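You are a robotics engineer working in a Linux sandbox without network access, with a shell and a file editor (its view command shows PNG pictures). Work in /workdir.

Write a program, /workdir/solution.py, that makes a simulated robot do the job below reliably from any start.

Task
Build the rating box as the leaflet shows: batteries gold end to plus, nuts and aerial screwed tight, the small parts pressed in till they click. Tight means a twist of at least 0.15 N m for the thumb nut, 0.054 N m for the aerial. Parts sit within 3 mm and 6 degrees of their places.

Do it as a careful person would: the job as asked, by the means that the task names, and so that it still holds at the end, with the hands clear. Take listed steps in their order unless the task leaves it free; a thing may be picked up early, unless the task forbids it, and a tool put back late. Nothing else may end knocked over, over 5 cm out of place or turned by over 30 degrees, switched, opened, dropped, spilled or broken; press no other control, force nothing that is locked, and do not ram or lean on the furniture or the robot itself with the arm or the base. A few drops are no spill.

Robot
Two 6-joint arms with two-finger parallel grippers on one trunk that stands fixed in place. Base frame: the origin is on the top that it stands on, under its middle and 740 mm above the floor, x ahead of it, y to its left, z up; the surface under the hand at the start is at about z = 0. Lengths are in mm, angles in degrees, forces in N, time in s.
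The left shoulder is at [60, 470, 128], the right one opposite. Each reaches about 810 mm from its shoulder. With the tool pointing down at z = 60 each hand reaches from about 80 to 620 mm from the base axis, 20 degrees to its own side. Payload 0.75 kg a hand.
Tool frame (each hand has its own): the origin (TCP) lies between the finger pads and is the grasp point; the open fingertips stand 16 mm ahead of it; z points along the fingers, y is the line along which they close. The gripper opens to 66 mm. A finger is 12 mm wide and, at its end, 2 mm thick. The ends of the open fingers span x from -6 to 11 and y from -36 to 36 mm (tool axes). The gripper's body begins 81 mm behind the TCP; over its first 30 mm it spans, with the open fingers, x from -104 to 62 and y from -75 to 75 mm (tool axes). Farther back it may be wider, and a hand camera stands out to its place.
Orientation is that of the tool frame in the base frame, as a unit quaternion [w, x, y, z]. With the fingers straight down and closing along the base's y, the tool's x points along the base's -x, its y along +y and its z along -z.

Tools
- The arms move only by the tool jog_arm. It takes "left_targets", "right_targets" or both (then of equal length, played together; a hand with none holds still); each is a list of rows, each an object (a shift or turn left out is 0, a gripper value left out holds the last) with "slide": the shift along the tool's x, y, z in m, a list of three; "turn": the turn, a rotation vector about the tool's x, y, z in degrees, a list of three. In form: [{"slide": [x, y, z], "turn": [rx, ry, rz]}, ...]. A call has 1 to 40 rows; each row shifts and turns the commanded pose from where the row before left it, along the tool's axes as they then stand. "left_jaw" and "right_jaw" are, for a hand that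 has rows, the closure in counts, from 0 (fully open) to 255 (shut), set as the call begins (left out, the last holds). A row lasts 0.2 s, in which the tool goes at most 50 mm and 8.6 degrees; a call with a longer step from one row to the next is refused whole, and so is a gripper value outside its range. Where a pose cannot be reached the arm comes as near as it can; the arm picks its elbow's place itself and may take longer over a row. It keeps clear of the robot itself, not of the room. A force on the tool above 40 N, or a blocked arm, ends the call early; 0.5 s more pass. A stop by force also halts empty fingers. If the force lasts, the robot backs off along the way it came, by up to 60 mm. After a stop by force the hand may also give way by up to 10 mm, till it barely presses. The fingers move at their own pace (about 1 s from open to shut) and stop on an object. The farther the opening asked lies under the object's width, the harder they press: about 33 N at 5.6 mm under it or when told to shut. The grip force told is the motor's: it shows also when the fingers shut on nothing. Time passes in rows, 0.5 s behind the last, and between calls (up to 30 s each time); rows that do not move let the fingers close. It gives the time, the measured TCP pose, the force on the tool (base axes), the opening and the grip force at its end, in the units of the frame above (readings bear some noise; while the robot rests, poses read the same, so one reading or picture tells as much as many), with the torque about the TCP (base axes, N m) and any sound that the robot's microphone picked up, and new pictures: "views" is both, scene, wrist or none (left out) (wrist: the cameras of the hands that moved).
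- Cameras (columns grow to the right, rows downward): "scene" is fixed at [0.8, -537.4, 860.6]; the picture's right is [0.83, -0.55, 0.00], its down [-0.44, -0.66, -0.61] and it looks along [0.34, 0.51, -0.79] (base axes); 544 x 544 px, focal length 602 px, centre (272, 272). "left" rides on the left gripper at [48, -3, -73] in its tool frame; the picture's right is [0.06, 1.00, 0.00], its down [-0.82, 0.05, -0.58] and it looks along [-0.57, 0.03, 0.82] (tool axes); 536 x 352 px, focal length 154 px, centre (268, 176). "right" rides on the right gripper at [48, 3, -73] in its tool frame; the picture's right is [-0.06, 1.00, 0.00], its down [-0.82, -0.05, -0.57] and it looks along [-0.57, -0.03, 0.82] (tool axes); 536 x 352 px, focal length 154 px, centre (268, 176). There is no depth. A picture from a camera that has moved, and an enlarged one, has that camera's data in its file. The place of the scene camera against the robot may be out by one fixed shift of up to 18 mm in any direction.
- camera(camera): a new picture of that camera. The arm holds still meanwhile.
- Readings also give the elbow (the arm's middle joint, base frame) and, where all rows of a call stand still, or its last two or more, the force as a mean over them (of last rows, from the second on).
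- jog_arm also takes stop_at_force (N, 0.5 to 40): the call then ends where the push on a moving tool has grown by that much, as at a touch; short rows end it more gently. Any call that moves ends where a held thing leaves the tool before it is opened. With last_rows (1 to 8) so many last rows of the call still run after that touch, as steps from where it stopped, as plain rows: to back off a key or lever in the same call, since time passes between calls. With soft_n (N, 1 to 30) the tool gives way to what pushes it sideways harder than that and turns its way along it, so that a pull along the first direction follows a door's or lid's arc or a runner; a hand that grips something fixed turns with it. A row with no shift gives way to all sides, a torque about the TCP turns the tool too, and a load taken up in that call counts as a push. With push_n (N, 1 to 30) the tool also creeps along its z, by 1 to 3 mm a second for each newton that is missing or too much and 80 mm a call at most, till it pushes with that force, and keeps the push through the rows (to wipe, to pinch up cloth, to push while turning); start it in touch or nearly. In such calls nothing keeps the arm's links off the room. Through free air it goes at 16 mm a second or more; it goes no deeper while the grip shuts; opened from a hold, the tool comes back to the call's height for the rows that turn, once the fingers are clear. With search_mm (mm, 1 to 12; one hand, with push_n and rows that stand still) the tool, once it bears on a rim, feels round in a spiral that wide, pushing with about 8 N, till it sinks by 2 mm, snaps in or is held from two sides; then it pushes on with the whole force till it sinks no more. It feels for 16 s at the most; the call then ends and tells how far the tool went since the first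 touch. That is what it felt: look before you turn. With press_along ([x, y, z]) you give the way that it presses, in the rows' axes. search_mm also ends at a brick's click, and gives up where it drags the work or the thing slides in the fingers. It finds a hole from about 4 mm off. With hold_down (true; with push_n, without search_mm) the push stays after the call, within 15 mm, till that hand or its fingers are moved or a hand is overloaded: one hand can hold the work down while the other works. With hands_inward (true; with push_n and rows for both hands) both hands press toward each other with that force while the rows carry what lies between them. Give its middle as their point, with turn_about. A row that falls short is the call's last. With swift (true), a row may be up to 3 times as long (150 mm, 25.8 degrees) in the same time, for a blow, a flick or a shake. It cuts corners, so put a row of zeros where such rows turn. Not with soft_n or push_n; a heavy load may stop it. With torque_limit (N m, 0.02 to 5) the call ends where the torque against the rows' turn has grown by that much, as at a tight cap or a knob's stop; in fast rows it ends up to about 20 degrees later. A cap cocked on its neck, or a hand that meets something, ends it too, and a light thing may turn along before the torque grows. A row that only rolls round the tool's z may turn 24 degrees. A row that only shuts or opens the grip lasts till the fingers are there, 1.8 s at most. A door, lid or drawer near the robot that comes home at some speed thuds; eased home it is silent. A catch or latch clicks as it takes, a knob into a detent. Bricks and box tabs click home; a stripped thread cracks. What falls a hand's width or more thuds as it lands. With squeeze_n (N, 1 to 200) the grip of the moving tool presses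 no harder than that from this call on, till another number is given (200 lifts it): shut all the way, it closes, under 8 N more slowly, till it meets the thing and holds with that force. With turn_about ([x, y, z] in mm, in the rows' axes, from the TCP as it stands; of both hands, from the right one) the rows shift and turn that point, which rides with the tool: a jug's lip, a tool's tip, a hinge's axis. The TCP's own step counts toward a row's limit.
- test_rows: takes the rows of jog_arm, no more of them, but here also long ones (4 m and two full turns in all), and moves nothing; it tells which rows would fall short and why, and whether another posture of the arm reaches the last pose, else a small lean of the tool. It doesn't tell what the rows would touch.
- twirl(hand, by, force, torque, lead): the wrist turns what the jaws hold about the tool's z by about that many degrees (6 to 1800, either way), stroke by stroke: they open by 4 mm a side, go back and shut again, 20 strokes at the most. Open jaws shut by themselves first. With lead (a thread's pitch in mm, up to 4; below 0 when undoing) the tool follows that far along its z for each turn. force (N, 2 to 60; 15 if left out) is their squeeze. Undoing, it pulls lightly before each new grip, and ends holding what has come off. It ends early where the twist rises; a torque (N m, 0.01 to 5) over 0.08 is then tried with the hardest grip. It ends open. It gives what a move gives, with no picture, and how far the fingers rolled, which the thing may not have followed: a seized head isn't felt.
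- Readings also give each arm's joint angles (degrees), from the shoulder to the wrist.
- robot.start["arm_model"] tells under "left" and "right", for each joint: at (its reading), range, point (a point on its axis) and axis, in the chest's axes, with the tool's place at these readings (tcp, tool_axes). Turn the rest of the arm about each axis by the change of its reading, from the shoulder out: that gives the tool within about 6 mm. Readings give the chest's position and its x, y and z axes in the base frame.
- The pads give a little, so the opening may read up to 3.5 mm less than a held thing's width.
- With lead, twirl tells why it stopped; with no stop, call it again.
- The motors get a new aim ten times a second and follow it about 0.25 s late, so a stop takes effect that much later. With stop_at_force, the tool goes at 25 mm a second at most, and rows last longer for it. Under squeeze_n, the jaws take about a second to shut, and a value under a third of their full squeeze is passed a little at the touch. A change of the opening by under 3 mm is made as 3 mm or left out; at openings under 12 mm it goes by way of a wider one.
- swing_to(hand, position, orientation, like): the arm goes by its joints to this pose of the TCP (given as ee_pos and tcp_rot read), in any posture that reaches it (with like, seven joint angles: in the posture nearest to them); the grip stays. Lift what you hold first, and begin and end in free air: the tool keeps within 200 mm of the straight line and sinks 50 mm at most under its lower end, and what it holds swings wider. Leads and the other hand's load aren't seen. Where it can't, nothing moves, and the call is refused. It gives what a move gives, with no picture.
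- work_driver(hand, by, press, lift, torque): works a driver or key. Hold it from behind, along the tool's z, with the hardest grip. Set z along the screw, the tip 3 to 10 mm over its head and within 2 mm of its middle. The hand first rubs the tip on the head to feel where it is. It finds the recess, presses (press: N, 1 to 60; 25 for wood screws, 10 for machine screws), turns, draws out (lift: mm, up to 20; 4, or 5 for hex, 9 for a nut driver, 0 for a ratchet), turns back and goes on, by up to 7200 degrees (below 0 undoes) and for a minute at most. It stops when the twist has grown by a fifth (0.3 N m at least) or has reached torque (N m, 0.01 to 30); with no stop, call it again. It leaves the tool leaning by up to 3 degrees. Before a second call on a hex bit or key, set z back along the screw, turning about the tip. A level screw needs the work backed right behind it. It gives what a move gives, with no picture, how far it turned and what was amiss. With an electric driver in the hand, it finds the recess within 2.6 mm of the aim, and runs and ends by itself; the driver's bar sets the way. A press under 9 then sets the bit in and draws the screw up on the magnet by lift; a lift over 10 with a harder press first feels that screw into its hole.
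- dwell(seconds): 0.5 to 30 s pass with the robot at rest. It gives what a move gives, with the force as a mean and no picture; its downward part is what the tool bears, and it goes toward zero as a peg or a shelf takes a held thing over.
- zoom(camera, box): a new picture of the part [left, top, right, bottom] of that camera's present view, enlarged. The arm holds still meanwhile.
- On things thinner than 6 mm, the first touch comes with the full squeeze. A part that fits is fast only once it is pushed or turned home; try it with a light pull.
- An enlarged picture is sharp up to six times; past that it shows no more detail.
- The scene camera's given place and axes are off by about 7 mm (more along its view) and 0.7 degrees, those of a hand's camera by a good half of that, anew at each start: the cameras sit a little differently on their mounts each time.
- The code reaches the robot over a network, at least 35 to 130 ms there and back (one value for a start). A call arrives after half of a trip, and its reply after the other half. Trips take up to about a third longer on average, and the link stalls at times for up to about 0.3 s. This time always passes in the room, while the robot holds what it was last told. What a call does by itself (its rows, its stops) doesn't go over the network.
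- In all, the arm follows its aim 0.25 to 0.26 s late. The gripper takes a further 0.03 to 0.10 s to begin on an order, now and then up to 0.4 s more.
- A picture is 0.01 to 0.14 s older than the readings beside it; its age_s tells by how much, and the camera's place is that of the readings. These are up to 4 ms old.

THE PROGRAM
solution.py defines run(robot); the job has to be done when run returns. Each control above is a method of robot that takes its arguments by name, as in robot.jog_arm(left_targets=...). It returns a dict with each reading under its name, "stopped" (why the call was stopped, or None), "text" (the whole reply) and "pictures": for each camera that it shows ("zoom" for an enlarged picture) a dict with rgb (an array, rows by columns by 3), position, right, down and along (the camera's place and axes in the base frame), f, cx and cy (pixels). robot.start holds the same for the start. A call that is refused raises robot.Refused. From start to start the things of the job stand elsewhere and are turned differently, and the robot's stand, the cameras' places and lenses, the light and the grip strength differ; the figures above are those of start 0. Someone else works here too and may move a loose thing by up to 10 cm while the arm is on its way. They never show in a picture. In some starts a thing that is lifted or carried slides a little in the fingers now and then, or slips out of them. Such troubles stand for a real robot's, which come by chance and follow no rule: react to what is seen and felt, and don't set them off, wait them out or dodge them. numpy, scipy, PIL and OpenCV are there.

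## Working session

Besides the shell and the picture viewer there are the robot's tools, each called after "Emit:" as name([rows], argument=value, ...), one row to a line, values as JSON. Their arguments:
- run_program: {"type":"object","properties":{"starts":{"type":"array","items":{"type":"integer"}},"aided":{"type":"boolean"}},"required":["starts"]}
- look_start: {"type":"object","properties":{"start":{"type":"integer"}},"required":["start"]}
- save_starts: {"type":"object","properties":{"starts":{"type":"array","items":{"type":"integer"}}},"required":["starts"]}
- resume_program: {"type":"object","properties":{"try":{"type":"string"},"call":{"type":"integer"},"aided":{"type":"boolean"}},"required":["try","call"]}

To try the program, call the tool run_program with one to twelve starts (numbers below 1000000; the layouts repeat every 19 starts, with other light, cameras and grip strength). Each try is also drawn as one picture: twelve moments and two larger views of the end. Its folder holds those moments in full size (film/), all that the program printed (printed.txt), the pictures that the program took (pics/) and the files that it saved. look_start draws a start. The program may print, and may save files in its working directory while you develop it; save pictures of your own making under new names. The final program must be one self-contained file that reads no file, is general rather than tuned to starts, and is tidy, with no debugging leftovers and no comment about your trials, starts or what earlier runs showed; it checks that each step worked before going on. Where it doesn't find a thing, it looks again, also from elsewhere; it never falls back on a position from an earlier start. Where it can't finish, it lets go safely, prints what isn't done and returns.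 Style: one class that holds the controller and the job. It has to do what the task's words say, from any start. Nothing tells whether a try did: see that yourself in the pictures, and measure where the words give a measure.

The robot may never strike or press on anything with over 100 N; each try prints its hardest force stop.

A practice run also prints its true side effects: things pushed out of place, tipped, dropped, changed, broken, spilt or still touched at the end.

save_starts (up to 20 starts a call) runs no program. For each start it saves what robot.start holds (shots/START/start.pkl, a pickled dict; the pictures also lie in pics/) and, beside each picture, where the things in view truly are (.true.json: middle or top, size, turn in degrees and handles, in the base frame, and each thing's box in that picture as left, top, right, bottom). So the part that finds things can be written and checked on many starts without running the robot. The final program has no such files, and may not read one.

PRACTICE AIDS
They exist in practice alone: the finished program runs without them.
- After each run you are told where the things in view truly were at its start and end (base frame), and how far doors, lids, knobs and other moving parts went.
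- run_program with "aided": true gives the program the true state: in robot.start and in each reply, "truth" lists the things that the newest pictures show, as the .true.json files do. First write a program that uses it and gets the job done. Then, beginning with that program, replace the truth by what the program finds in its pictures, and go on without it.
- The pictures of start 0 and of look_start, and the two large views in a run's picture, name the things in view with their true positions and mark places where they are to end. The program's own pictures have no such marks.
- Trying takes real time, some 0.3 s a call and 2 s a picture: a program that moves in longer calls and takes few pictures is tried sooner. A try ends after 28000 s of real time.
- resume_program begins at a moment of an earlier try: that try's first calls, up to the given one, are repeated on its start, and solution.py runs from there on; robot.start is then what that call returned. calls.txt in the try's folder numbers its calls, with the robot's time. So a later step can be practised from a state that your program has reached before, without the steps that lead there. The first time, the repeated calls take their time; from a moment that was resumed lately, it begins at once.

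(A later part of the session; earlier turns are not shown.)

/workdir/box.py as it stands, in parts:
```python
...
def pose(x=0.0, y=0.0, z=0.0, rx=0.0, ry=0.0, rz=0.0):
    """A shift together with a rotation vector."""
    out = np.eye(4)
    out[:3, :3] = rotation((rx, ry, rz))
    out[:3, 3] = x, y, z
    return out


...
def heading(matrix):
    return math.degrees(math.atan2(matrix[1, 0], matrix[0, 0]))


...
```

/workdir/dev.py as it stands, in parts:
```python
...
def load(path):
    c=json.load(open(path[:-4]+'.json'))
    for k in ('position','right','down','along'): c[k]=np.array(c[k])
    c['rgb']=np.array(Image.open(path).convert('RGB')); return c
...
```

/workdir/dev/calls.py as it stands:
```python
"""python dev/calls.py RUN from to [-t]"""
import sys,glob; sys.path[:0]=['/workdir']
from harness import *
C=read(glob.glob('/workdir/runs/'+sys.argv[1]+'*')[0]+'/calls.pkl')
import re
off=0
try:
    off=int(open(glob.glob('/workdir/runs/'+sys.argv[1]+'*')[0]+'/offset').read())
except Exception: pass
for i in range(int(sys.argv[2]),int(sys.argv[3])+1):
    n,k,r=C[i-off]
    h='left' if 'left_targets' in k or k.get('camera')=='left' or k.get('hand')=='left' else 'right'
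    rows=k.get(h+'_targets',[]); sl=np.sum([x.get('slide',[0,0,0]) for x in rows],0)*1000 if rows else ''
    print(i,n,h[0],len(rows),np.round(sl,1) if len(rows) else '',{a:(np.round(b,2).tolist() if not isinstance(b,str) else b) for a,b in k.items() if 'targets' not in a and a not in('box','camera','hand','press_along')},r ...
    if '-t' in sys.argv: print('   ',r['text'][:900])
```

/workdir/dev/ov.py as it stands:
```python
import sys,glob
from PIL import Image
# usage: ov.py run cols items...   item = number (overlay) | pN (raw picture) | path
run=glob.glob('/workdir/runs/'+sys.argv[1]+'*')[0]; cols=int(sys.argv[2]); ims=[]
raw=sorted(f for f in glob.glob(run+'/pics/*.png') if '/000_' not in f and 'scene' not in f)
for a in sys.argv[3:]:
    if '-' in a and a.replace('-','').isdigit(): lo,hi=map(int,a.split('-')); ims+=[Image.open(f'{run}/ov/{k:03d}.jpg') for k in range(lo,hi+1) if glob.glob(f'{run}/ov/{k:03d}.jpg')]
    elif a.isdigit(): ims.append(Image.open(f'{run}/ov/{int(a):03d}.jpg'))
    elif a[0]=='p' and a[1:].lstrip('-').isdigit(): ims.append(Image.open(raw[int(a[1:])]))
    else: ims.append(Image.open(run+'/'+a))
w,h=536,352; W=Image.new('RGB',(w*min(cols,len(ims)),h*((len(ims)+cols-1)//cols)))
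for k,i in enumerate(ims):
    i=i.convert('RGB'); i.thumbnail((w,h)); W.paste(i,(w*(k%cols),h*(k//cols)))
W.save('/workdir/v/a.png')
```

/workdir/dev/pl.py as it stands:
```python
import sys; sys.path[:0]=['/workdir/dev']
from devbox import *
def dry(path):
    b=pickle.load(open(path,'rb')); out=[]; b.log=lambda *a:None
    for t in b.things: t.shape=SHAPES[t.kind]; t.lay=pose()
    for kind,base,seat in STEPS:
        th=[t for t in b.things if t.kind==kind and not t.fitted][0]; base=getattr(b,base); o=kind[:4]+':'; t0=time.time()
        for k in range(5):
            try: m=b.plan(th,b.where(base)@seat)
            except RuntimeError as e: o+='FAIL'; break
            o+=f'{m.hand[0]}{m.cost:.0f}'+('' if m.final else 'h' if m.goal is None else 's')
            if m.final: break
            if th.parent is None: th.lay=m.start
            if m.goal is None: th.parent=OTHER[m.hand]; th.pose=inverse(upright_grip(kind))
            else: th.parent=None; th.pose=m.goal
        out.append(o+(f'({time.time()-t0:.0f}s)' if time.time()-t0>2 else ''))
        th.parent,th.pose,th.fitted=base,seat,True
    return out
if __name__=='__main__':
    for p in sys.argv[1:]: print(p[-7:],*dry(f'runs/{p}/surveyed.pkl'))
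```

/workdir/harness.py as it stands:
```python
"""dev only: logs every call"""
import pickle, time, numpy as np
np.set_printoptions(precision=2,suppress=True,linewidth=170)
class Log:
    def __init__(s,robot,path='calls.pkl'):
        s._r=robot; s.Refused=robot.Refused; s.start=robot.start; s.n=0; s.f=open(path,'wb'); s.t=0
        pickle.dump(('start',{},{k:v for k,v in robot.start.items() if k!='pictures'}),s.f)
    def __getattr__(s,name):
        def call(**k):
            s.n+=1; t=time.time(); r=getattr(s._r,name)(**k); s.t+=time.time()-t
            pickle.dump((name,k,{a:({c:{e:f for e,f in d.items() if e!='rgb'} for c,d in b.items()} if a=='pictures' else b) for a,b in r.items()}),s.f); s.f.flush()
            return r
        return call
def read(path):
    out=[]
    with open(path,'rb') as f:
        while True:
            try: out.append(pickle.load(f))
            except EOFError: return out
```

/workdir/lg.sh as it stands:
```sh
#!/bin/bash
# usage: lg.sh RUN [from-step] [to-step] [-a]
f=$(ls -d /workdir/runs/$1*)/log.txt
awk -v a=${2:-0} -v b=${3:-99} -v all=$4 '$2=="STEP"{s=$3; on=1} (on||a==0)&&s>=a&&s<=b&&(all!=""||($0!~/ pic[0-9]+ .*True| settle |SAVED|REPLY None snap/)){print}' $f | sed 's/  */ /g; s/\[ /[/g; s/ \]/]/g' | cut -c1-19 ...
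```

```bash
cd /workdir && cat > dev/t.py <<'E'
import sys; sys.path[:0]=['/workdir/dev']
from devbox import *
import glob
for s in range(20):
    p=glob.glob(f'runs/05[01]_start{s}/surveyed.pkl')[0]; b=pickle.load(open(p,'rb'))
    L=[(f[1][:2,3].round().tolist(),round(heading(f[1]))) for f in b.fixtures[3:]]
    print(s,'leaflet',L,'hood',b.hood.pose[:2,3].round(),round(heading(b.hood.pose)),'ch',b.chassis.pose[:2,3].round(),round(heading(b.chassis.pose)),'pics',b.npic)
E
python dev/t.py; (python dev/pl.py 051_start{0,1,2,3,12,13,14,15,16,17,18} > /tmp/a.txt & python dev/pl.py 050_start{4,5,6,7,8,9,10,11} > /tmp/b.txt; wait; cat /tmp/a.txt /tmp/b.txt)
```

```text
0 leaflet [([568.0, 110.0], 0)] hood [502.  24.] -89 ch [373.  19.] -83 pics 16
1 leaflet [([538.0, -20.0], 0)] hood [426. -15.] -92 ch [323. -65.] -92 pics 28
2 leaflet [([538.0, 20.0], -3)] hood [395.  -1.] 88 ch [297.  39.] 89 pics 16
3 leaflet [([526.0, 20.0], 3)] hood [419. -14.] -93 ch [326.  82.] -88 pics 16
4 leaflet [([472.0, 20.0], 0)] hood [400.  -6.] -92 ch [245.  -4.] -88 pics 16
5 leaflet [([508.0, -120.0], 0)] hood [446. -90.] -91 ch [347. -46.] -91 pics 16
6 leaflet [([400.0, 40.0], -3)] hood [337.  29.] -92 ch [215.  61.] 96 pics 28
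7 leaflet [([580.0, 150.0], -3)] hood [481. 147.] 91 ch [347.  74.] -97 pics 16
8 leaflet [([544.0, -10.0], 0)] hood [ 459. -173.] -77 ch [340. -10.] -89 pics 16
9 leaflet [([526.0, -30.0], -3)] hood [427.   1.] -81 ch [319. -37.] -91 pics 16
10 leaflet [([580.0, -30.0], 3)] hood [512. -84.] -89 ch [360. -33.] -95 pics 16
11 leaflet [([526.0, 30.0], -3)] hood [453. -87.] -91 ch [325. -82.] -92 pics 16
12 leaflet [([550.0, -10.0], -3)] hood [461.  51.] -89 ch [356.  14.] -94 pics 16
13 leaflet [([490.0, 100.0], -3)] hood [ 418. -119.] 97 ch [281.  64.] -92 pics 16
14 leaflet [([574.0, 150.0], 0)] hood [481. 167.] 89 ch [359. 140.] -87 pics 16
15 leaflet [([544.0, 120.0], -3)] hood [448.  65.] -90 ch [347. -37.] 92 pics 16
16 leaflet [([478.0, -30.0], 0)] hood [ 387. -251.] 90 ch [276.  15.] -91 pics 16
17 leaflet [] hood [479.  75.] -90 ch [359. 136.] -101 pics 28
18 leaflet [] hood [481.  39.] -90 ch [361. -29.] 97 pics 28
19 leaflet [([568.0, 120.0], -3)] hood [497.  28.] -88 ch [368.  22.] -83 pics 28
_start0 batt:l1 batt:l1 boar:l3 radi:l3 buzz:r3 hood:l5 nut:l2 nut:r4 red:l2 oran:r3 yell:r3 gree:r2 blue:r2 knob:r7 lens:l5hr1 aeri:r1
_start1 batt:l1 batt:l2 boar:l5 radi:l8sr1 buzz:r2 hood:r2 nut:l2 nut:r8sr2 red:r2 oran:r1 yell:r1 gree:r1 blue:r1 knob:r3 lens:r11sl6hr1 aeri:r1
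_start2 batt:l2 batt:l1 boar:l1 radi:l1 buzz:l3 hood:r1 nut:r2 nut:r7sl2 red:r1 oran:r2 yell:r2 gree:l1 blue:r3 knob:r2 lens:r5hl1 aeri:r6sl1
_start3 batt:l1 batt:l2 boar:l2 radi:l2 buzz:r3 hood:l3 nut:l2 nut:r2 red:r8 oran:r5 yell:r3 gree:l1 blue:l1 knob:l5 lens:l6hr1 aeri:r1
start12 batt:l1 batt:l1 boar:l2 radi:l2 buzz:l5 hood:l2 nut:l2 nut:r2 red:l2 oran:r3 yell:r2 gree:r2 blue:r1 knob:r8 lens:l5hr1 aeri:r1
start13 batt:l1 batt:l1 boar:l1 radi:r2 buzz:r2 hood:r2 nut:r7sl2 nut:r2 red:l1 oran:r3 yell:r2 gree:l1 blue:r1 knob:l2 lens:r7hl2 aeri:r1
start14 batt:l1 batt:l1 boar:FAIL radi:l1 buzz:l3 hood:l1 nut:l2 nut:l8 red:r6sl1 oran:r6sl1 yell:r7 gree:r5 blue:l3 knob:l2 lens:r6hl1 aeri:r7sl2
start15 batt:l6sr1(3s) batt:l4 boar:l2 radi:l2 buzz:FAIL hood:l7sr1 nut:l7sr2 nut:l4 red:r1 oran:r1 yell:r1 gree:r2 blue:l1 knob:r3 lens:r6hl1 aeri:r6sl1
start16 batt:l1 batt:l1 boar:l2 radi:r1 buzz:l3 hood:r1 nut:r8sl2 nut:r2 red:r3 oran:r2 yell:r2 gree:r1 blue:r1 knob:l2 lens:l5hr1 aeri:r1
start17 batt:l1 batt:l1 boar:l1 radi:l2 buzz:l3 hood:l2 nut:r7sl2 nut:l3 red:r7sl1 oran:r8sl1 yell:r7 gree:r5 blue:l1 knob:l6 lens:r6hl1 aeri:r4
start18 batt:l6sr1(3s) batt:l4 boar:l2 radi:r2 buzz:l2 hood:l9sl2 nut:l7sr2 nut:r7sl2 red:r1 oran:r2 yell:r1 gree:r2 blue:l1 knob:r2 lens:r5hl1 aeri:r6sl1
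_start4 batt:l1 batt:l1 boar:l2 radi:r5 buzz:l3 hood:l2 nut:l2 nut:r8sr2 red:r1 oran:r2 yell:r3 gree:r2 blue:r1 knob:l3 lens:l6hr1 aeri:r1
_start5 batt:l1 batt:l2 boar:l5 radi:r1 buzz:l6 hood:r1 nut:r7sl2 nut:r2 red:r1 oran:r3 yell:r1 gree:r2 blue:r1 knob:r3 lens:l5hr1 aeri:r1
_start6 batt:l1 batt:l2 boar:l4 radi:l1 buzz:l3 hood:l2 nut:r3 nut:l13sl2 red:r1 oran:r1 yell:r2 gree:r3 blue:r4 knob:r2 lens:r6hl1 aeri:r6sl1
_start7 batt:l1 batt:l1 boar:l1 radi:l1 buzz:l3 hood:l1 nut:l2 nut:r2 red:r6sl1 oran:r5 yell:r3 gree:r3 blue:l2 knob:r7sl2 lens:l5hr1 aeri:r1
_start8 batt:l1 batt:l1 boar:l5 radi:r1 buzz:l5 hood:r1 nut:l2 nut:l7sr2 red:r2 oran:r2 yell:r3 gree:r2 blue:r1 knob:l2 lens:l7hr1 aeri:r1
_start9 batt:l1 batt:l1 boar:l3 radi:l3 buzz:r2 hood:l2 nut:l2 nut:r2 red:r1 oran:r2 yell:r1 gree:r2 blue:r1 knob:r3 lens:l6hr1 aeri:r1
start10 batt:l1 batt:l2 boar:l5 radi:l6 buzz:r2 hood:r3 nut:r7sl2 nut:r2 red:r3 oran:r2 yell:r1 gree:r1 blue:r1 knob:r5 lens:r10sl5hr1 aeri:r1
start11 batt:l1 batt:l2 boar:r2 radi:r1 buzz:l8sr3 hood:r1 nut:r7sl2 nut:l7sr2 red:r1 oran:r1 yell:r1 gree:r1 blue:r1 knob:r3 lens:r10sl5hr1 aeri:r1
```

```bash
cd /workdir && ./lg.sh 051_start15 4 4 -a | head -30; echo; ./lg.sh 051_start15 6 7 | cut -c1-170 | head -70
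```

```text
470 STEP 4 buzzer
470 PLAN buzzer left cost 10.6 final True from [503. 32. 0.] to [338. 51. 23.] pitch 20 0s
472 pic196 buzzer True score 0.94 share 0.85 moved [-6.4 -1.4 0.1 0.2 0.1 0.7]
474 settle 2 [-1.3 -0.1 -2.4] [0.1 -0. -0.2]
476 SETBACK RuntimeError: the buzzer is not where it was ['pick', 'close_look']
476 SAVED setback476
479 pic199 chassis True score 0.91 share 0.77 moved [3.3 -2.2 1.7 -0.3 -0.3 -0.1]
479 pic199 hood True score 0.86 share 0.97 moved [-1.3 -1.5 -1.3 -0.1 0.1 -0.]
482 pic200 chassis True score 0.88 share 0.84 moved [0.5 0.9 0.8 0.2 -0. -0.1]
482 pic200 hood True score 0.79 share 0.95 moved [-0.1 0.2 -0.4 -0. -0. 0.1]
485 pic201 chassis True score 0.78 share 0.94 moved [-5.7 2.3 -2.4 0.3 0.7 -0.1]
485 pic201 hood True score 0.90 share 0.95 moved [0.5 -0.9 0.6 -0. -0.2 -0.2]
485 SIGHTED [199, 200, 201] [(0.85, 90, [507, 28, 9]), (0.83, 45, [503, 35, 8]), (0.81, 180, [509, 30, 8]), (0.81, 0, [505, 31, 8])]
485 pic201 buzzer True score 0.62 share 0.84 moved [-9.2 3.6 -2. 1.6 1. -7.3]
490 EXAMINE [202, 203] [(0.89, 0, [496, 32, 8]), (0.84, 180, [497, 32, 8]), (0.66, 45, [499, 30, 8]), (0.64, 90, [502, 29, 9])]
490 pic202 buzzer True score 0.96 share 0.94 moved [-0.3 0.1 -0.6 1.1 4. 0.1]
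490 pic203 buzzer True score 0.88 share 0.80 moved [-1. 1.8 -1.2 -0.4 -2. 0.7]
491 FOUND buzzer ([498.0, 33.0, 7.0], 2) pics 199-203 true ['([497.0, 38.0, 8.0], 0)']
491 SETBACK RuntimeError: no hand can bring the buzzer to its place ['plan']
491 SAVED setback491
492 SETBACK RuntimeError: no hand can bring the buzzer to its place ['plan']
492 SAVED setback492
493 SETBACK RuntimeError: no hand can bring the buzzer to its place ['plan']
493 SAVED setback493
493 SETBACK RuntimeError: no hand can bring the buzzer to its place ['plan']
493 SAVED setback493
494 SKIPPED buzzer
495 TRUE chassis [340.0, -32.0] 92.0
495 SAVED done4

532 STEP 6 nut
532 PLAN nut right cost 4.3 final True from [92. -52. 0.] to [345. -189. 52.] pitch 0 0s
541 CLASP nut True open 20.7 pad [0.9 -0. 8.6]
550 HOVER off [0.4 0.4 15.7] lean 0.1 pad [1.3 -0. 6.9] q [44. 13. 101. 5. 66. -4.] truetilt [2, 0]
551 PUSH 5 off [-0.5 1.2 6.4] lean 0.2 F [-2.1 -1.2 5.7] open 20.7 
552 GAUGE [-0.3 1.2 7.5] pic 217 true [(67.0, 2)]
569 REPLY stopped in row 5 (right hand): the held thing left the tool; the commanded pose is now the measured one None 
571 RUNDOWN 1051 [0.08 -0.05 0.08 -0.01 0.08 0. 0.03 0.02 0.05 -0.04 0.05 0.] from z 78.2 drift [5.3 -2.2 1.7]
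573 pic218 nut False score 0.00 share 0.00 moved [-0. -0. 0. -0. 0. -0.]
574 pic219 nut False score 0.00 share 0.00 moved [-0. -0. 0. 0. -0. 0.]
577 pic220 nut False score 0.00 share 0.00 moved [-0. -0. 0. 0. -0. 0.]
577 SETBACK RuntimeError: the nut did not stay in its place ['screw', 'inspect']
584 SIGHTED [221, 222, 223] [(0.84, 180, [339, -312, 9]), (0.83, 0, [338, -312, 9]), (0.79, 180, [153, -164, 9]), (0.74, 0, [153, -155, 9])]
588 EXAMINE [224, 225] [(0.74, 180, [337, -310, 9]), (0.68, 0, [337, -310, 9]), (0.56, 63, [338, -307, 10]), (0.54, 90, [336, -311, 11])]
589 FOUND nut ([337.0, -311.0, 9.0], 180) pics 221-225 true ['([139.0, 268.0, 9.0], 0)', '([337.0, -307.0, 9.0], 180)']
589 PLAN nut right cost 10.7 final False from [337. -311. 18.] to None pitch 0 1s
602 CLASP nut True open 20.5 pad [1.3 -0. 12.7]
608 RECEIVE held [1.6 0. -0.4] grip z 23.1
608 held [1.6 0. -0.4]
610 held [0.4 -4.3 -0.4]
616 held [0.8 -5.3 -4.4]
619 held [0.3 -3.3 -4.4]
623 held [1.1 0. 22.5]
623 CLASP nut True open 20.5 pad [1.1 -0. 9.9]
623 RECEIVED left [1.1 0. 22.5]
628 PLAN nut left cost 6.1 final False from [240. 303. 241.] to [170. -40. 0.] pitch 1 1s
628 SETDOWN nut [170. -40. 0.]
632 PUSH 4 F [-0.6 1. 3.7] open 20.5 
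635 LETGO z 2.2 rose [0.7 0. 32.7]
636 PLAN nut right cost 1.7 final True from [170. -40. 0.] to [337. -188. 52.] pitch 0 0s
647 CLASP nut True open 20.5 pad [1. 0. 7.7]
654 HOVER off [-0.2 -0.1 14.3] lean 0.0 pad [0.4 -0. 7.6] q [45. 11. 103. 3. 65. 0.] truetilt [1, 0]
655 PUSH 5 off [0. -0.4 13.9] lean 0.0 F [0.3 0.7 3.7] open 20.5 
656 GAUGE [-1.2 -0.8 10.2] pic 239 true [(74.0, 2)]
657 REPLY stopped in row 2 (right hand): it sank and bears again, or is held from two sides; the commanded pose is now the measured one None 
657 PUSH 8 search off [-3.9 2.9 6.8] lean 0.7 F [-1. -0.3 2.7] open 20.5 since the first touch: [-3.0, -3.6, -6.8]
658 GAUGE [-3.9 3.4 7.5] pic 240 true [(70.0, 30)]
664 HOVER off [1.2 0.8 15.6] lean 0.1 pad [1.6 -0.1 8.8] q [45. 12. 103. 3. 66. 0.] truetilt [31, 0]
665 PUSH 5 off [0.4 1.7 7.4] lean 0.1 F [-0.6 -0.6 3.5] open 20.5 
666 GAUGE [0.3 1.6 5.4] pic 242 true [(72.0, 33)]
671 REPLY stopped in row 5 (right hand): the held thing left the tool; the commanded pose is now the measured one None 
673 RUNDOWN 155 [0.06 -0.02 0. -0.01] from z 80.8 drift [1. 3.3 3.1]
675 pic243 nut False score 0.00 share 0.00 moved [-0. -0. 0. 0. -0. -0.]
676 pic244 nut False score 0.34 share 0.27 moved [-0. -0. 0. -0. 0. 0.]
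679 pic245 nut False score 0.00 share 0.00 moved [-0. -0. 0. 0. -0. -0.]
679 SETBACK RuntimeError: the nut did not stay in its place ['screw', 'inspect']
686 SIGHTED [246, 247, 248] [(0.78, 0, [147, -157, 9]), (0.75, 63, [154, -161, 10]), (0.74, 180, [152, -156, 9]), (0.72, 90, [153, -150, 11])]
692 SIGHTED [246, 247, 248, 249, 250, 251] [(0.77, 0, [152, -157, 9]), (0.74, 180, [152, -156, 9]), (0.74, 63, [153, -161, 10]), (0.71, 90, [144, -151, 11])]
698 SIGHTED [249, 250, 251, 252, 253, 254] [(0.84, 90, [477, -545, 11]), (0.78, 63, [476, -544, 10]), (0.75, 180, [478, -547, 9]), (0.75, 0, [154, -155, 9])]
702 EXAMINE [255, 256] [(0.8, 90, [480, -542, 11]), (0.62, 180, [479, -544, 9]), (0.61, 63, [481, -543, 10]), (0.54, 0, [477, -545, 9])]
703 FOUND nut ([479.0, -542.0, 11.0], 90) pics 246-256 true ['([139.0, 268.0, 9.0], 0)', '([480.0, -540.0, 11.0], 90)']
703 PLAN nut right cost 14.2 final False from [487. -538. 11.] to [470. -260. 0.] pitch 35 6s
712 CLASP nut True open 20.5 pad [2.7 0. 12.2]
713 SETDOWN nut [470. -260. 0.]
718 PUSH 4 F [-0.5 0.7 4.6] open 20.5 
721 LETGO z -1.7 rose [-1.2 -0.9 31.]
722 PLAN nut right cost 1.7 final True from [471. -259. 0.] to [340. -191. 52.] pitch 0 0s
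734 CLASP nut True open 20.8 pad [1. 0. 7.8]
741 HOVER off [0.7 -0.2 14.4] lean 0.1 pad [0.8 -0. 8.1] q [45. 11. 103. 3. 64. -0.] truetilt [0, 0]
742 PUSH 5 off [1.3 -1.2 12.4] lean 0.3 F [0.6 0.8 5.7] open 20.5 
743 GAUGE [1. -1.4 11.2] pic 264 true [(74.0, 5)]
744 REPLY stopped in row 2 (right hand): it sank and bears again, or is held from two sides; the commanded pose is now the measured one None 
744 PUSH 8 search off [-1.3 0.5 5.8] lean 0.4 F [0. -0.2 -2.5] open 20.5 since the first touch: [-1.6, -2.8, -6.5]
745 GAUGE [-1. 0.6 6.5] pic 265 true [(68.0, 0)]
769 RUNDOWN 1429 [0.03 -0.03 0.04 -0.01 0.05 -0.03 0. -0.04 0.08 0. 0.02 -0.03 0.05 0.03 0.02] from z 78.8 drift [-0.3 1.3 -1.2]
771 INSPECT off [-0.1 0.1 1.8] lean 0.0 pic 266 true [(64.0, 0)]
787 REPLY stopped in row 7 (right hand): the torque grew by the amount asked; the commanded pose is now the measured one None 
789 RUNDOWN 830 [0.04 0.03 0.05 -0.04 0.05 -0.05 0.04 -0.02 -0.25 0.02] from z 74.4 drift [-0.2 -1.4 -1.4]
791 INSPECT off [-0.1 0. -0.3] lean 0.1 pic 267 true [(62.0, 0)]
814 TIGHTEN 0.2 [-0.02 0.02 0.03 0.01 0.02 0.26 0.22 0.18 0.19 0.2 0.17 0.11 0.14 0.07 0.11] from z 72.9 drift [0.6 0. -0.1]
```

```bash
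cd /workdir && python dev/calls.py 051_start15 551 572 | cut -c1-200; python dev/calls.py 051_start15 666 673 | cut -c1-200; python dev/ov.py 051_start15 3 216 217 218 239 240 242
```

```text
551 jog_arm r 11 [0 0 0] {'push_n': 5} 1046.3 [336.7, -185.5, 76.9] [-2.1, -1.2, 5.7] 20.7  
552 zoom r 0  {} None None None None  
553 jog_arm r 4 [ -1.    0.7 -11. ] {} 1048.0 [334.2, -188.3, 77.5] [-0.8, -1.0, 0.0] 20.7  
554 jog_arm r 7 [0 0 0] {'right_jaw': 255, 'torque_limit': 0.1} 1050.0 [329.9, -181.9, 78.5] [-1.7, 4.6, 0.0] 20.7  
555 jog_arm r 2 [ 0.  -0.   0.4] {'right_jaw': 140} 1051.2 [334.8, -186.5, 78.4] [0.3, 1.2, -0.1] 29.6  
556 jog_arm r 12 [0 0 0] {'right_jaw': 140} 1054.1 [335.8, -187.6, 78.8] [0.7, 0.0, -0.1] 29.6  
557 jog_arm r 12 [0 0 0] {'right_jaw': 255, 'torque_limit': 0.1} 1059.5 [335.6, -184.8, 80.3] [0.4, 0.8, 2.3] 5.5  
558 jog_arm r 2 [ 0.  -0.   0.8] {'right_jaw': 140} 1061.2 [336.0, -184.9, 80.2] [1.1, 1.8, -0.5] 29.2  
559 jog_arm r 12 [0 0 0] {'right_jaw': 140} 1064.2 [336.9, -186.1, 79.8] [0.7, 0.4, 0.2] 29.2  
560 jog_arm r 12 [0 0 0] {'right_jaw': 255, 'torque_limit': 0.1} 1069.5 [335.6, -184.6, 80.1] [1.7, 1.5, 0.5] 5.5  
561 jog_arm r 2 [0.  0.  0.8] {'right_jaw': 140} 1070.9 [335.7, -185.0, 80.1] [1.0, 1.7, 0.1] 29.2  
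562 jog_arm r 13 [0 0 0] {'right_jaw': 140} 1074.1 [336.7, -186.0, 79.9] [0.3, -0.1, 0.2] 29.2  
563 jog_arm r 12 [0 0 0] {'right_jaw': 255, 'torque_limit': 0.1} 1079.5 [335.9, -185.6, 80.1] [-0.3, -0.5, 1.4] 5.5  
564 jog_arm r 2 [ 0.  -0.   0.8] {'right_jaw': 140} 1080.8 [337.0, -184.9, 79.9] [1.1, 1.3, 0.0] 29.2  
565 jog_arm r 13 [0 0 0] {'right_jaw': 140} 1084.0 [336.9, -186.1, 79.8] [1.1, -0.5, 0.2] 29.2  
566 jog_arm r 12 [0 0 0] {'right_jaw': 255, 'torque_limit': 0.1} 1089.3 [335.6, -185.2, 79.9] [-1.0, -1.1, 0.2] 5.5  
567 jog_arm r 2 [0.  0.  0.8] {'right_jaw': 140} 1090.7 [335.6, -185.5, 79.9] [-0.8, -0.8, -0.3] 29.4  
568 jog_arm r 12 [0 0 0] {'right_jaw': 140} 1093.6 [337.4, -186.2, 79.6] [1.4, 0.1, -0.1] 29.4  
569 jog_arm r 12 [0 0 0] {'right_jaw': 255, 'torque_limit': 0.1} 1095.7 [338.7, -189.8, 79.0] [0.4, -1.9, 0.0] 0.0  stopped in row 5 (right hand): the held thing left the tool; the commanded pose is n
570 jog_arm r 3 [0 0 0] {'right_jaw': 140} 1097.3 [339.2, -191.4, 79.2] [-0.8, -0.2, -1.2] 30.0  
571 jog_arm r 5 [0 0 0] {'right_jaw': 140} 1098.9 [339.5, -190.5, 79.2] [-1.1, 0.2, 0.3] 30.0  
572 jog_arm r 5 [ -4.4   8.4 -17.2] {} 1100.5 [335.4, -184.8, 88.4] [-0.3, -0.8, -1.0] 30.0  
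666 zoom r 0  {} None None None None  
667 jog_arm r 3 [-0.9  0.6 -9. ] {} 1302.7 [326.3, -188.2, 80.4] [-0.3, -1.5, -1.2] 20.5  
668 jog_arm r 7 [0 0 0] {'right_jaw': 255, 'torque_limit': 0.1} 1304.7 [324.5, -184.1, 80.8] [-0.1, 4.2, -2.1] 20.5  
669 jog_arm r 2 [ 0.  -0.   0.4] {'right_jaw': 140} 1305.8 [326.5, -186.4, 80.8] [-0.5, -0.6, -1.2] 29.6  
670 jog_arm r 12 [0 0 0] {'right_jaw': 140} 1308.8 [326.9, -188.0, 80.9] [0.0, -0.5, -0.8] 29.6  
671 jog_arm r 12 [0 0 0] {'right_jaw': 255, 'torque_limit': 0.1} 1311.0 [327.4, -184.6, 83.5] [1.0, 0.5, -0.7] 0.0  stopped in row 5 (right hand): the held thing left the tool; the commanded pose is n
672 jog_arm r 3 [0 0 0] {'right_jaw': 140} 1312.5 [327.4, -185.1, 83.5] [-0.1, 0.4, -0.3] 30.0  
673 jog_arm r 5 [0 0 0] {'right_jaw': 140} 1314.2 [327.3, -185.0, 83.5] [-0.4, -0.6, -0.1] 30.0  
```

View /workdir/v/a.png

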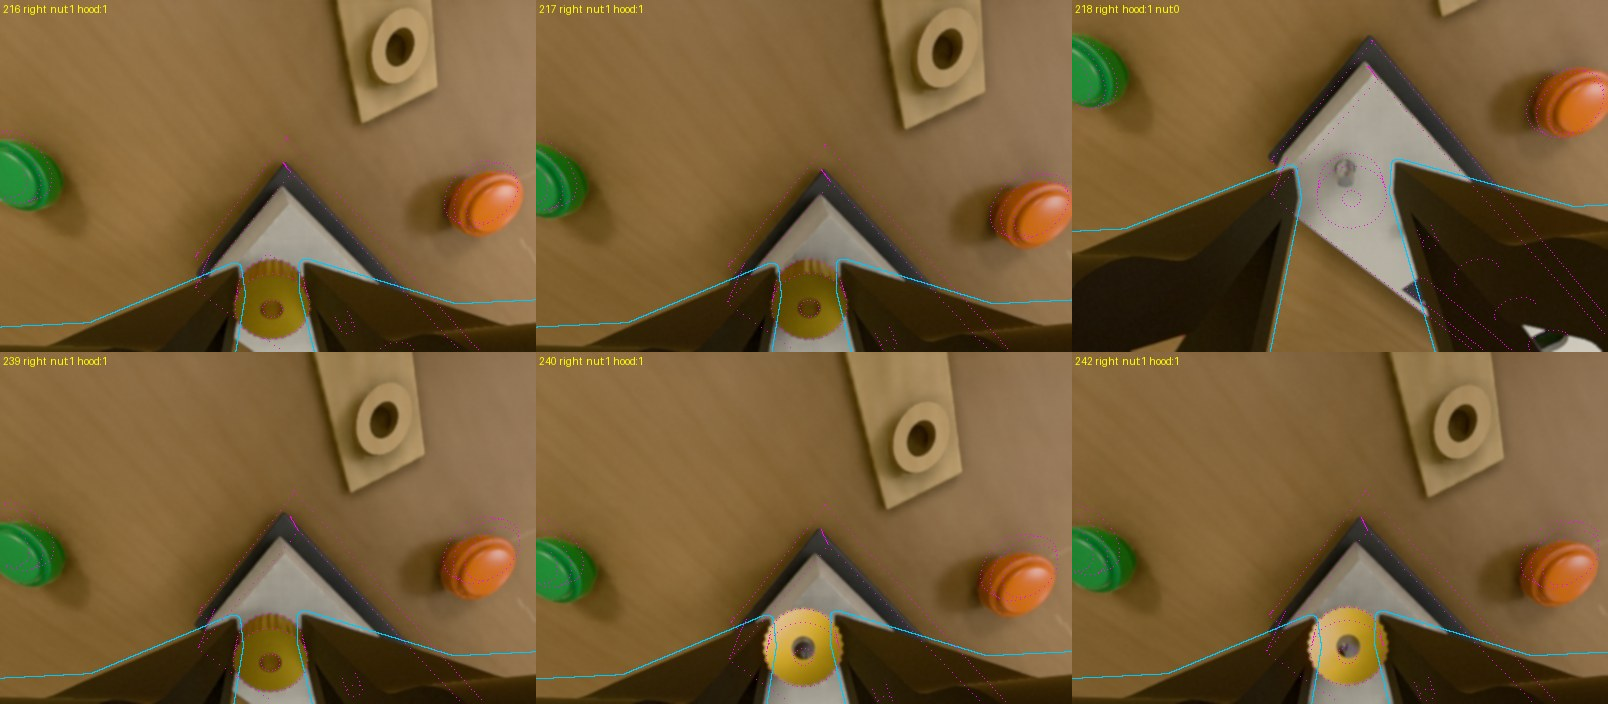

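```bash
cd /workdir && ./lg.sh 051_start15 5 6 -a | cut -c1-150 | head -62;  python dev/ov.py 051_start15 3 211-216
```

```text
495 STEP 5 hood
495 PLAN hood left cost 5.7 final True from [444. 66. 0.] to [343. -36. 10.] pitch 0 0s
497 pic204 chassis True score 0.83 share 0.85 moved [-2.8 1.2 -1.9 0.5 0.4 0.1]
499 settle 2 [2.3 0.8 1.2] [-0.3 0. 0.3]
500 pic205 chassis True score 0.86 share 0.87 moved [-0.9 0. -0.3 0.2 -0.1 -0.1]
501 settle 1 [0.3 0.6 -3.9] [0.2 0.1 -0.2]
502 pic206 chassis True score 0.83 share 0.87 moved [-0.1 -0.5 0. 0. -0.1 -0.1]
505 pic207 hood True score 0.89 share 0.91 moved [-1.6 -0.3 -0.4 -0.1 0.4 -0.1]
507 settle 2 [1.6 0.1 1.1] [-0.2 -0.4 0.2]
508 pic208 hood True score 0.95 share 0.89 moved [-0.1 -0.3 -0. -0. 0.1 0.]
511 settle 3 [-0.5 -0.1 1.5] [-0.2 -0. -0.1]
514 CLASP hood True open 55.5 pad [2.6 0. 2.3]
517 pic209 hood True score 0.91 share 0.69 moved [0.4 -0.1 -0.2 0.1 -0.8 -0.2]
519 settle 2 [0.1 -0.1 -0.9] [0. 0.1 0.2]
520 pic210 hood True score 0.95 share 0.67 moved [0.1 -0.1 0. -0.2 -0.1 0.]
523 settle 3 [0.1 -0.4 -0.9] [0.1 0.1 -0.1]
523 HOVER off [-0.3 0.1 17.6] lean 0.1 pad [2.7 0.1 2.4] q [59. 54. 36. 3. 93. 149.] truetilt [2]
524 PUSH 5 off [-1.8 -0.7 2.5] lean 0.4 F [1.6 -3.8 2.3] open 55.5 
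525 pic211 hood True score 0.95 share 0.65 moved [0.1 0.2 0.1 0.4 -0.1 0.]
525 GAUGE [-1.7 -0.7 2.5] pic 211 true [(38.0, 2)]
530 LETGO z 10.9 rose [1.3 -1.6 45.8]
531 pic212 hood True score 0.94 share 0.91 moved [1.1 -1. 0.8 0. -0.6 0.2]
531 INSPECT off [-0. 0. 0.3] lean 0.2 pic 212 true [(38.0, 0)]
532 TRUE chassis [340.0, -32.0] 92.0 | hood [1. -0. 38.] yaw 0 tilt 0
532 SAVED done5
532 STEP 6 nut
532 PLAN nut right cost 4.3 final True from [92. -52. 0.] to [345. -189. 52.] pitch 0 0s
535 pic213 nut True score 0.87 share 0.83 moved [1.2 0.2 0.5 0. -0.1 0.8]
537 settle 2 [-1.5 -0.4 -1.] [-0.2 0.2 0.3]
538 pic214 nut True score 0.86 share 0.68 moved [-0.1 -0. 0.5 0.1 0.1 0.3]
539 settle 1 [-0.1 0.1 0.9] [0. -0.1 -0.2]
541 CLASP nut True open 20.7 pad [0.9 -0. 8.6]
544 pic215 nut True score 0.79 share 0.74 moved [0.2 -0.1 1.2 0.2 -1. -0.]
544 pic215 hood True score 0.81 share 0.71 moved [-5.7 -4.3 -2.4 -0.8 0.4 0.1]
546 settle 2 [0.8 0.2 1.] [0.1 0. -0.2]
547 pic216 nut True score 0.73 share 0.76 moved [-0.1 -0.2 0.5 -0.1 -0.6 -0.]
547 pic216 hood True score 0.74 share 0.70 moved [0.6 -0.8 -0.7 -0.2 -0.1 0.1]
550 settle 3 [-0.4 0.2 1.] [0.1 0. -0.1]
550 HOVER off [0.4 0.4 15.7] lean 0.1 pad [1.3 -0. 6.9] q [44. 13. 101. 5. 66. -4.] truetilt [2, 0]
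551 PUSH 5 off [-0.5 1.2 6.4] lean 0.2 F [-2.1 -1.2 5.7] open 20.7 
552 pic217 nut True score 0.80 share 0.72 moved [-0. 0. 0.3 0.8 -0.6 -0.]
552 pic217 hood True score 0.80 share 0.76 moved [0. -0.1 -0.5 0.1 -0. -0.]
552 GAUGE [-0.3 1.2 7.5] pic 217 true [(67.0, 2)]
569 REPLY stopped in row 5 (right hand): the held thing left the tool; the commanded pose is now the measured one None 
571 RUNDOWN 1051 [0.08 -0.05 0.08 -0.01 0.08 0. 0.03 0.02 0.05 -0.04 0.05 0.] from z 78.2 drift [5.3 -2.2 1.7]
573 pic218 hood True score 0.91 share 0.93 moved [3.9 4.1 3.3 0.5 -0.8 -1.7]
573 pic218 nut False score 0.00 share 0.00 moved [-0. -0. 0. -0. 0. -0.]
574 pic219 hood True score 0.88 share 0.93 moved [-0. -0.6 0.3 -0. -0.1 -0.]
574 pic219 nut False score 0.00 share 0.00 moved [-0. -0. 0. 0. -0. 0.]
577 pic220 hood True score 0.91 share 0.90 moved [0.4 -0.6 0.1 -0. -0.1 0.1]
577 pic220 nut False score 0.00 share 0.00 moved [-0. -0. 0. 0. -0. 0.]
577 SETBACK RuntimeError: the nut did not stay in its place ['screw', 'inspect']
577 SAVED setback577
580 pic221 hood True score 0.84 share 0.99 moved [-0.3 -1.1 -0.3 -0.2 -0.1 0.3]
582 pic222 hood True score 0.94 share 0.92 moved [0.5 -0.1 0.5 0.1 -0.1 0.]
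584 pic223 hood True score 0.91 share 0.94 moved [3.3 -0.7 0.4 -0.1 -0.4 0.]
584 SIGHTED [221, 222, 223] [(0.84, 180, [339, -312, 9]), (0.83, 0, [338, -312, 9]), (0.79, 180, [153, -164, 9]), (0.74, 0, [153, -155, 9])]
584 pic221 nut True score 0.73 share 0.91 moved [-0.1 0.7 -0.5 0.1 0.5 -0.]
584 pic223 nut True score 0.88 share 0.89 moved [-0.4 -0.1 -0.1 -0.1 0.3 0.5]
588 EXAMINE [224, 225] [(0.74, 180, [337, -310, 9]), (0.68, 0, [337, -310, 9]), (0.56, 63, [338, -307, 10]), (0.54, 90, [336, -311, 11])]
588 pic224 nut True score 0.84 share 0.73 moved [0. 0. 0.9 0.7 -0.9 -0.3]
588 pic225 nut True score 0.64 share 0.74 moved [1.1 0.9 0.9 -0.7 0.5 -0.3]
```

View /workdir/v/a.png

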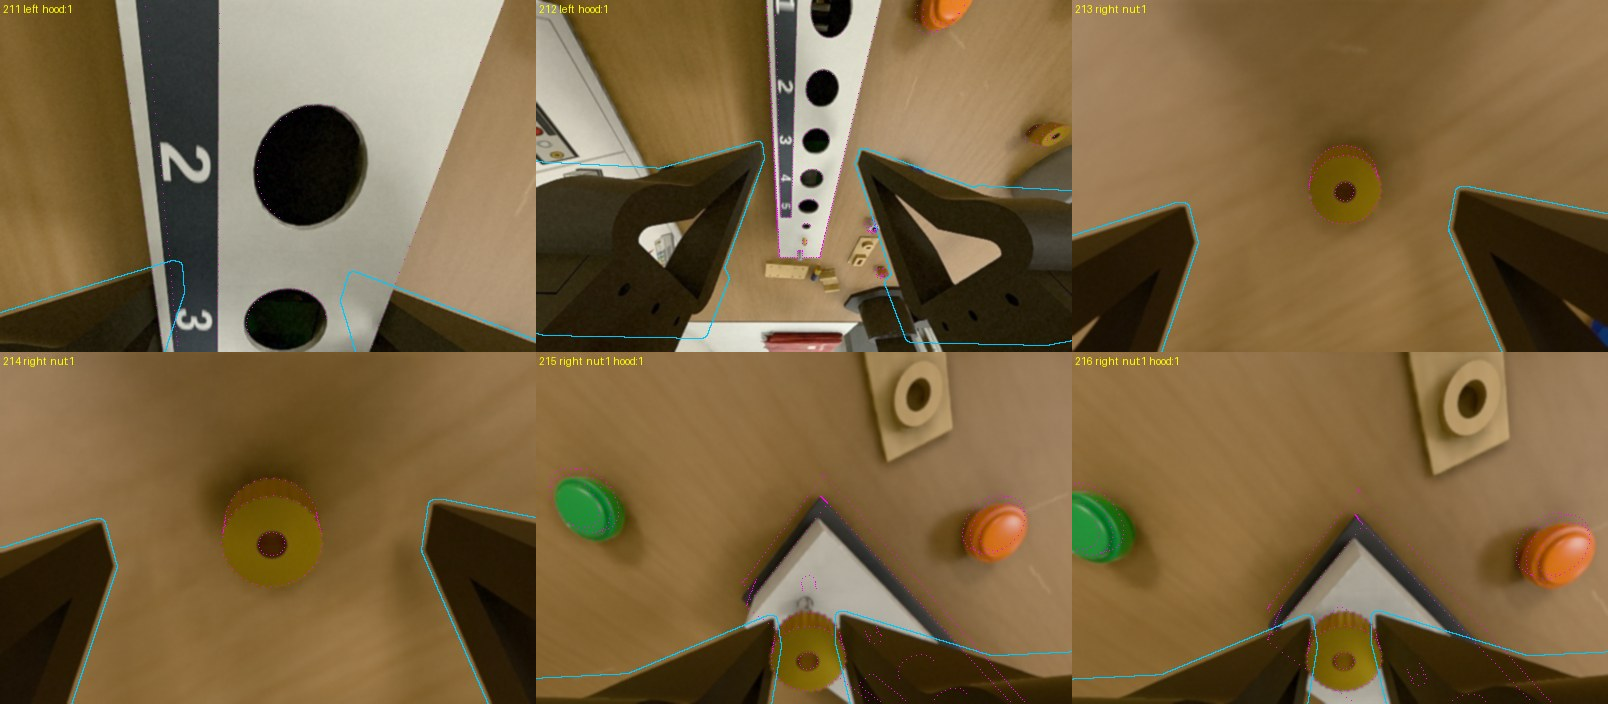

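```bash
cd /workdir && ./lg.sh 051_start18 0 1 -a | cut -c1-150 | grep -v "chassis True\|hood True" | head -48; ./lg.sh 051_start17 5 5 -a | cut -c1-200 | head -30
```

```text
36 pic5 board True score 0.90 share 0.97 moved [-2.4 -1.3 -0. 0.1 -0.3 0.]
36 pic5 radio True score 0.74 share 0.85 moved [-2. 2.2 -0.2 0. 0. 0.]
36 pic5 buzzer True score 0.94 share 0.99 moved [-0.6 -1.3 -0.1 -0. 0. 0.]
36 pic5 blue True score 0.93 share 0.81 moved [-0.8 1.2 -0.1 0.1 -0. -0.2]
36 pic6 battery True score 0.63 share 0.86 moved [-1.4 1.2 -3. -0.9 0.1 -1.6]
36 pic6 nut True score 0.65 share 0.96 moved [0.4 3.3 0.5 0.3 -0. 0.3]
36 pic7 battery True score 0.69 share 0.93 moved [1.4 -2.8 -2.8 -0.4 0.3 0.4]
36 pic7 nut True score 0.87 share 0.98 moved [0.2 1.3 -0.5 0.2 -0.1 -0.1]
36 pic8 board True score 0.93 share 0.97 moved [3.3 1.7 -0.5 0.4 -0.3 0.]
36 pic8 buzzer True score 0.89 share 0.91 moved [0.3 0.1 0.4 -0.1 -0. -0.1]
36 pic8 nut True score 0.80 share 0.98 moved [-3.1 -1.4 -0.4 -0. 0.1 -0.]
36 pic9 board True score 0.90 share 0.99 moved [0.8 0.7 -0.1 0.1 -0.2 -0.]
36 pic10 board True score 0.90 share 0.99 moved [-1.2 1.1 0.3 0.1 0. 0.]
36 pic10 orange True score 0.90 share 0.90 moved [-0.8 1.8 -0.3 0. -0. -0.7]
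36 pic10 blue True score 0.93 share 0.83 moved [0.1 0. 0. 0. 0. -0.1]
36 pic11 radio True score 0.76 share 0.97 moved [1.8 -1.1 -0.3 -0.2 -0.2 -0.]
36 pic11 yellow True score 0.94 share 0.89 moved [-2.1 0.4 0.1 0. -0. -0.]
36 pic11 blue True score 0.89 share 0.85 moved [-0.5 0.5 1.7 0.2 0. -0.]
36 pic11 knob True score 0.93 share 0.99 moved [-0.3 0.3 0.1 -0. 0. 0.]
36 pic12 nut True score 0.78 share 0.96 moved [-0.2 0.2 -0.2 0. 0.1 -0.1]
36 pic12 red True score 0.88 share 0.98 moved [-0. 0.1 -0.1 0.1 -0.1 -0.1]
36 pic12 green True score 0.89 share 0.85 moved [4.6 2. 0.5 0. -0.1 0.]
36 pic13 nut True score 0.76 share 0.94 moved [1.3 1.4 0.8 0.2 -0.1 0.]
36 pic13 red True score 0.88 share 0.97 moved [-0.2 0.3 -0.2 -0.1 -0. 0.2]
36 pic13 green True score 0.89 share 0.92 moved [0.5 -0.3 -0.3 -0.1 -0. -0.]
36 pic13 lens True score 0.91 share 0.93 moved [-1.6 -0.2 -0.1 0. 0. 0.1]
36 pic13 aerial True score 0.86 share 0.83 moved [-2.1 -1.2 -1. -0.4 0.6 3.3]
36 pic14 yellow True score 0.95 share 0.93 moved [2.3 0.3 0.2 0.1 -0.3 0.2]
36 pic14 knob True score 0.91 share 0.95 moved [-0.1 0.2 0.4 0.1 0. -0.]
36 pic14 aerial True score 0.91 share 0.81 moved [-0. -0.2 -0.5 0. 0.1 -0.9]
36 pic15 radio True score 0.68 share 0.86 moved [-0.1 0.3 0.1 0. 0.1 -0.2]
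36 pic15 yellow True score 0.95 share 0.86 moved [0.6 -0.2 0.3 -0. -0.1 0.1]
36 pic15 knob True score 0.92 share 0.94 moved [0.1 0.2 0. -0. 0. -0.2]
36 pic16 orange True score 0.94 share 0.87 moved [0.3 -0.7 -0. -0.1 -0. -0.1]
36 pic16 blue True score 0.89 share 0.91 moved [-0.2 0.4 0.5 0.1 -0. 0.1]
36 pic16 knob True score 0.94 share 0.96 moved [-1. -0. 0.1 -0. 0.1 0.2]
62 pic6 battery False score 0.56 share 0.91 moved [-0. -0. 0. -0. -0. 0.]
62 pic7 battery True score 0.67 share 0.89 moved [3.1 -0.2 -2.7 -0.5 0.2 -0.1]
62 pic17 battery True score 0.75 share 0.93 moved [-5.5 -0.4 -1.2 -0.8 0.2 -0.4]
62 pic19 battery True score 0.67 share 0.92 moved [-2.7 -4.2 -1.5 -1. 0.2 -0.1]
62 SURVEY missing []
62 SAVED surveyed
62 STEP 0 battery
62 PLAN battery left cost 6.4 final False from [463. 303. 15.] to [250. -0. 7.] pitch 0 7s
64 pic29 battery True score 0.80 share 0.91 moved [-0.9 -1.5 -0.3 -0.5 -0. 0.4]
66 settle 2 [0.4 -0.1 1.8] [-0.1 0. -0.1]
67 pic30 battery True score 0.80 share 0.91 moved [0. -0.6 0.3 -0. -0. -0.1]
71 settle 4 [-0.4 0. 0.5] [-0. 0.1 0.]
328 STEP 5 hood
328 PLAN hood left cost 1.6 final True from [479. 77. 0.] to [357. 139. 10.] pitch 10 0s
330 pic90 chassis True score 0.93 share 0.93 moved [-0.1 -0.7 -0.4 -0.2 0.1 0.2]
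331 settle 1 [-1. -0. -0.2] [-0.1 -0. -0.]
332 pic91 chassis True score 0.91 share 0.91 moved [0.7 -0.5 -0.1 -0. -0. 0.]
333 settle 1 [0.3 0.1 -0.6] [0.2 0.1 -0.3]
334 pic92 chassis True score 0.88 share 0.90 moved [0.1 -0.1 -0.1 0. 0. 0.]
337 pic93 hood True score 0.88 share 0.95 moved [-0.6 0.8 0.6 0.2 0.1 -0.3]
339 settle 2 [1.4 1. -0.] [-0.2 -0.1 0.4]
340 pic94 hood True score 0.90 share 0.93 moved [0.3 0.2 0.3 0. 0.1 -0.]
343 settle 3 [0.6 0.3 -0.2] [-0.2 0.1 0.]
345 CLASP hood True open 55.4 pad [1.3 0. 2.]
346 REPLY stopped in row 6 (left hand): the held thing left the tool; the commanded pose is now the measured one None 
346 SETBACK RuntimeError: the left arm was stopped: stopped in row 6 (left hand): the held thing left the tool; the commanded pose is now the measured one ['pick', 'rise', 'glide', 'drift']
346 SAVED setback346
348 END 5 fitted, setbacks 1 pics 94 wall 598 robot 451 cpu 68
349 FINAL chassis [359.0, 139.0] -101.0 | knob [312. -29. 9.] yaw -118 tilt 0 | yellow [389. -38. 12.] yaw -144 tilt 0 | buzzer [88. 1. 31.] yaw 89 tilt 0 | radio [36. 1. 31.] yaw -180 tilt 
```

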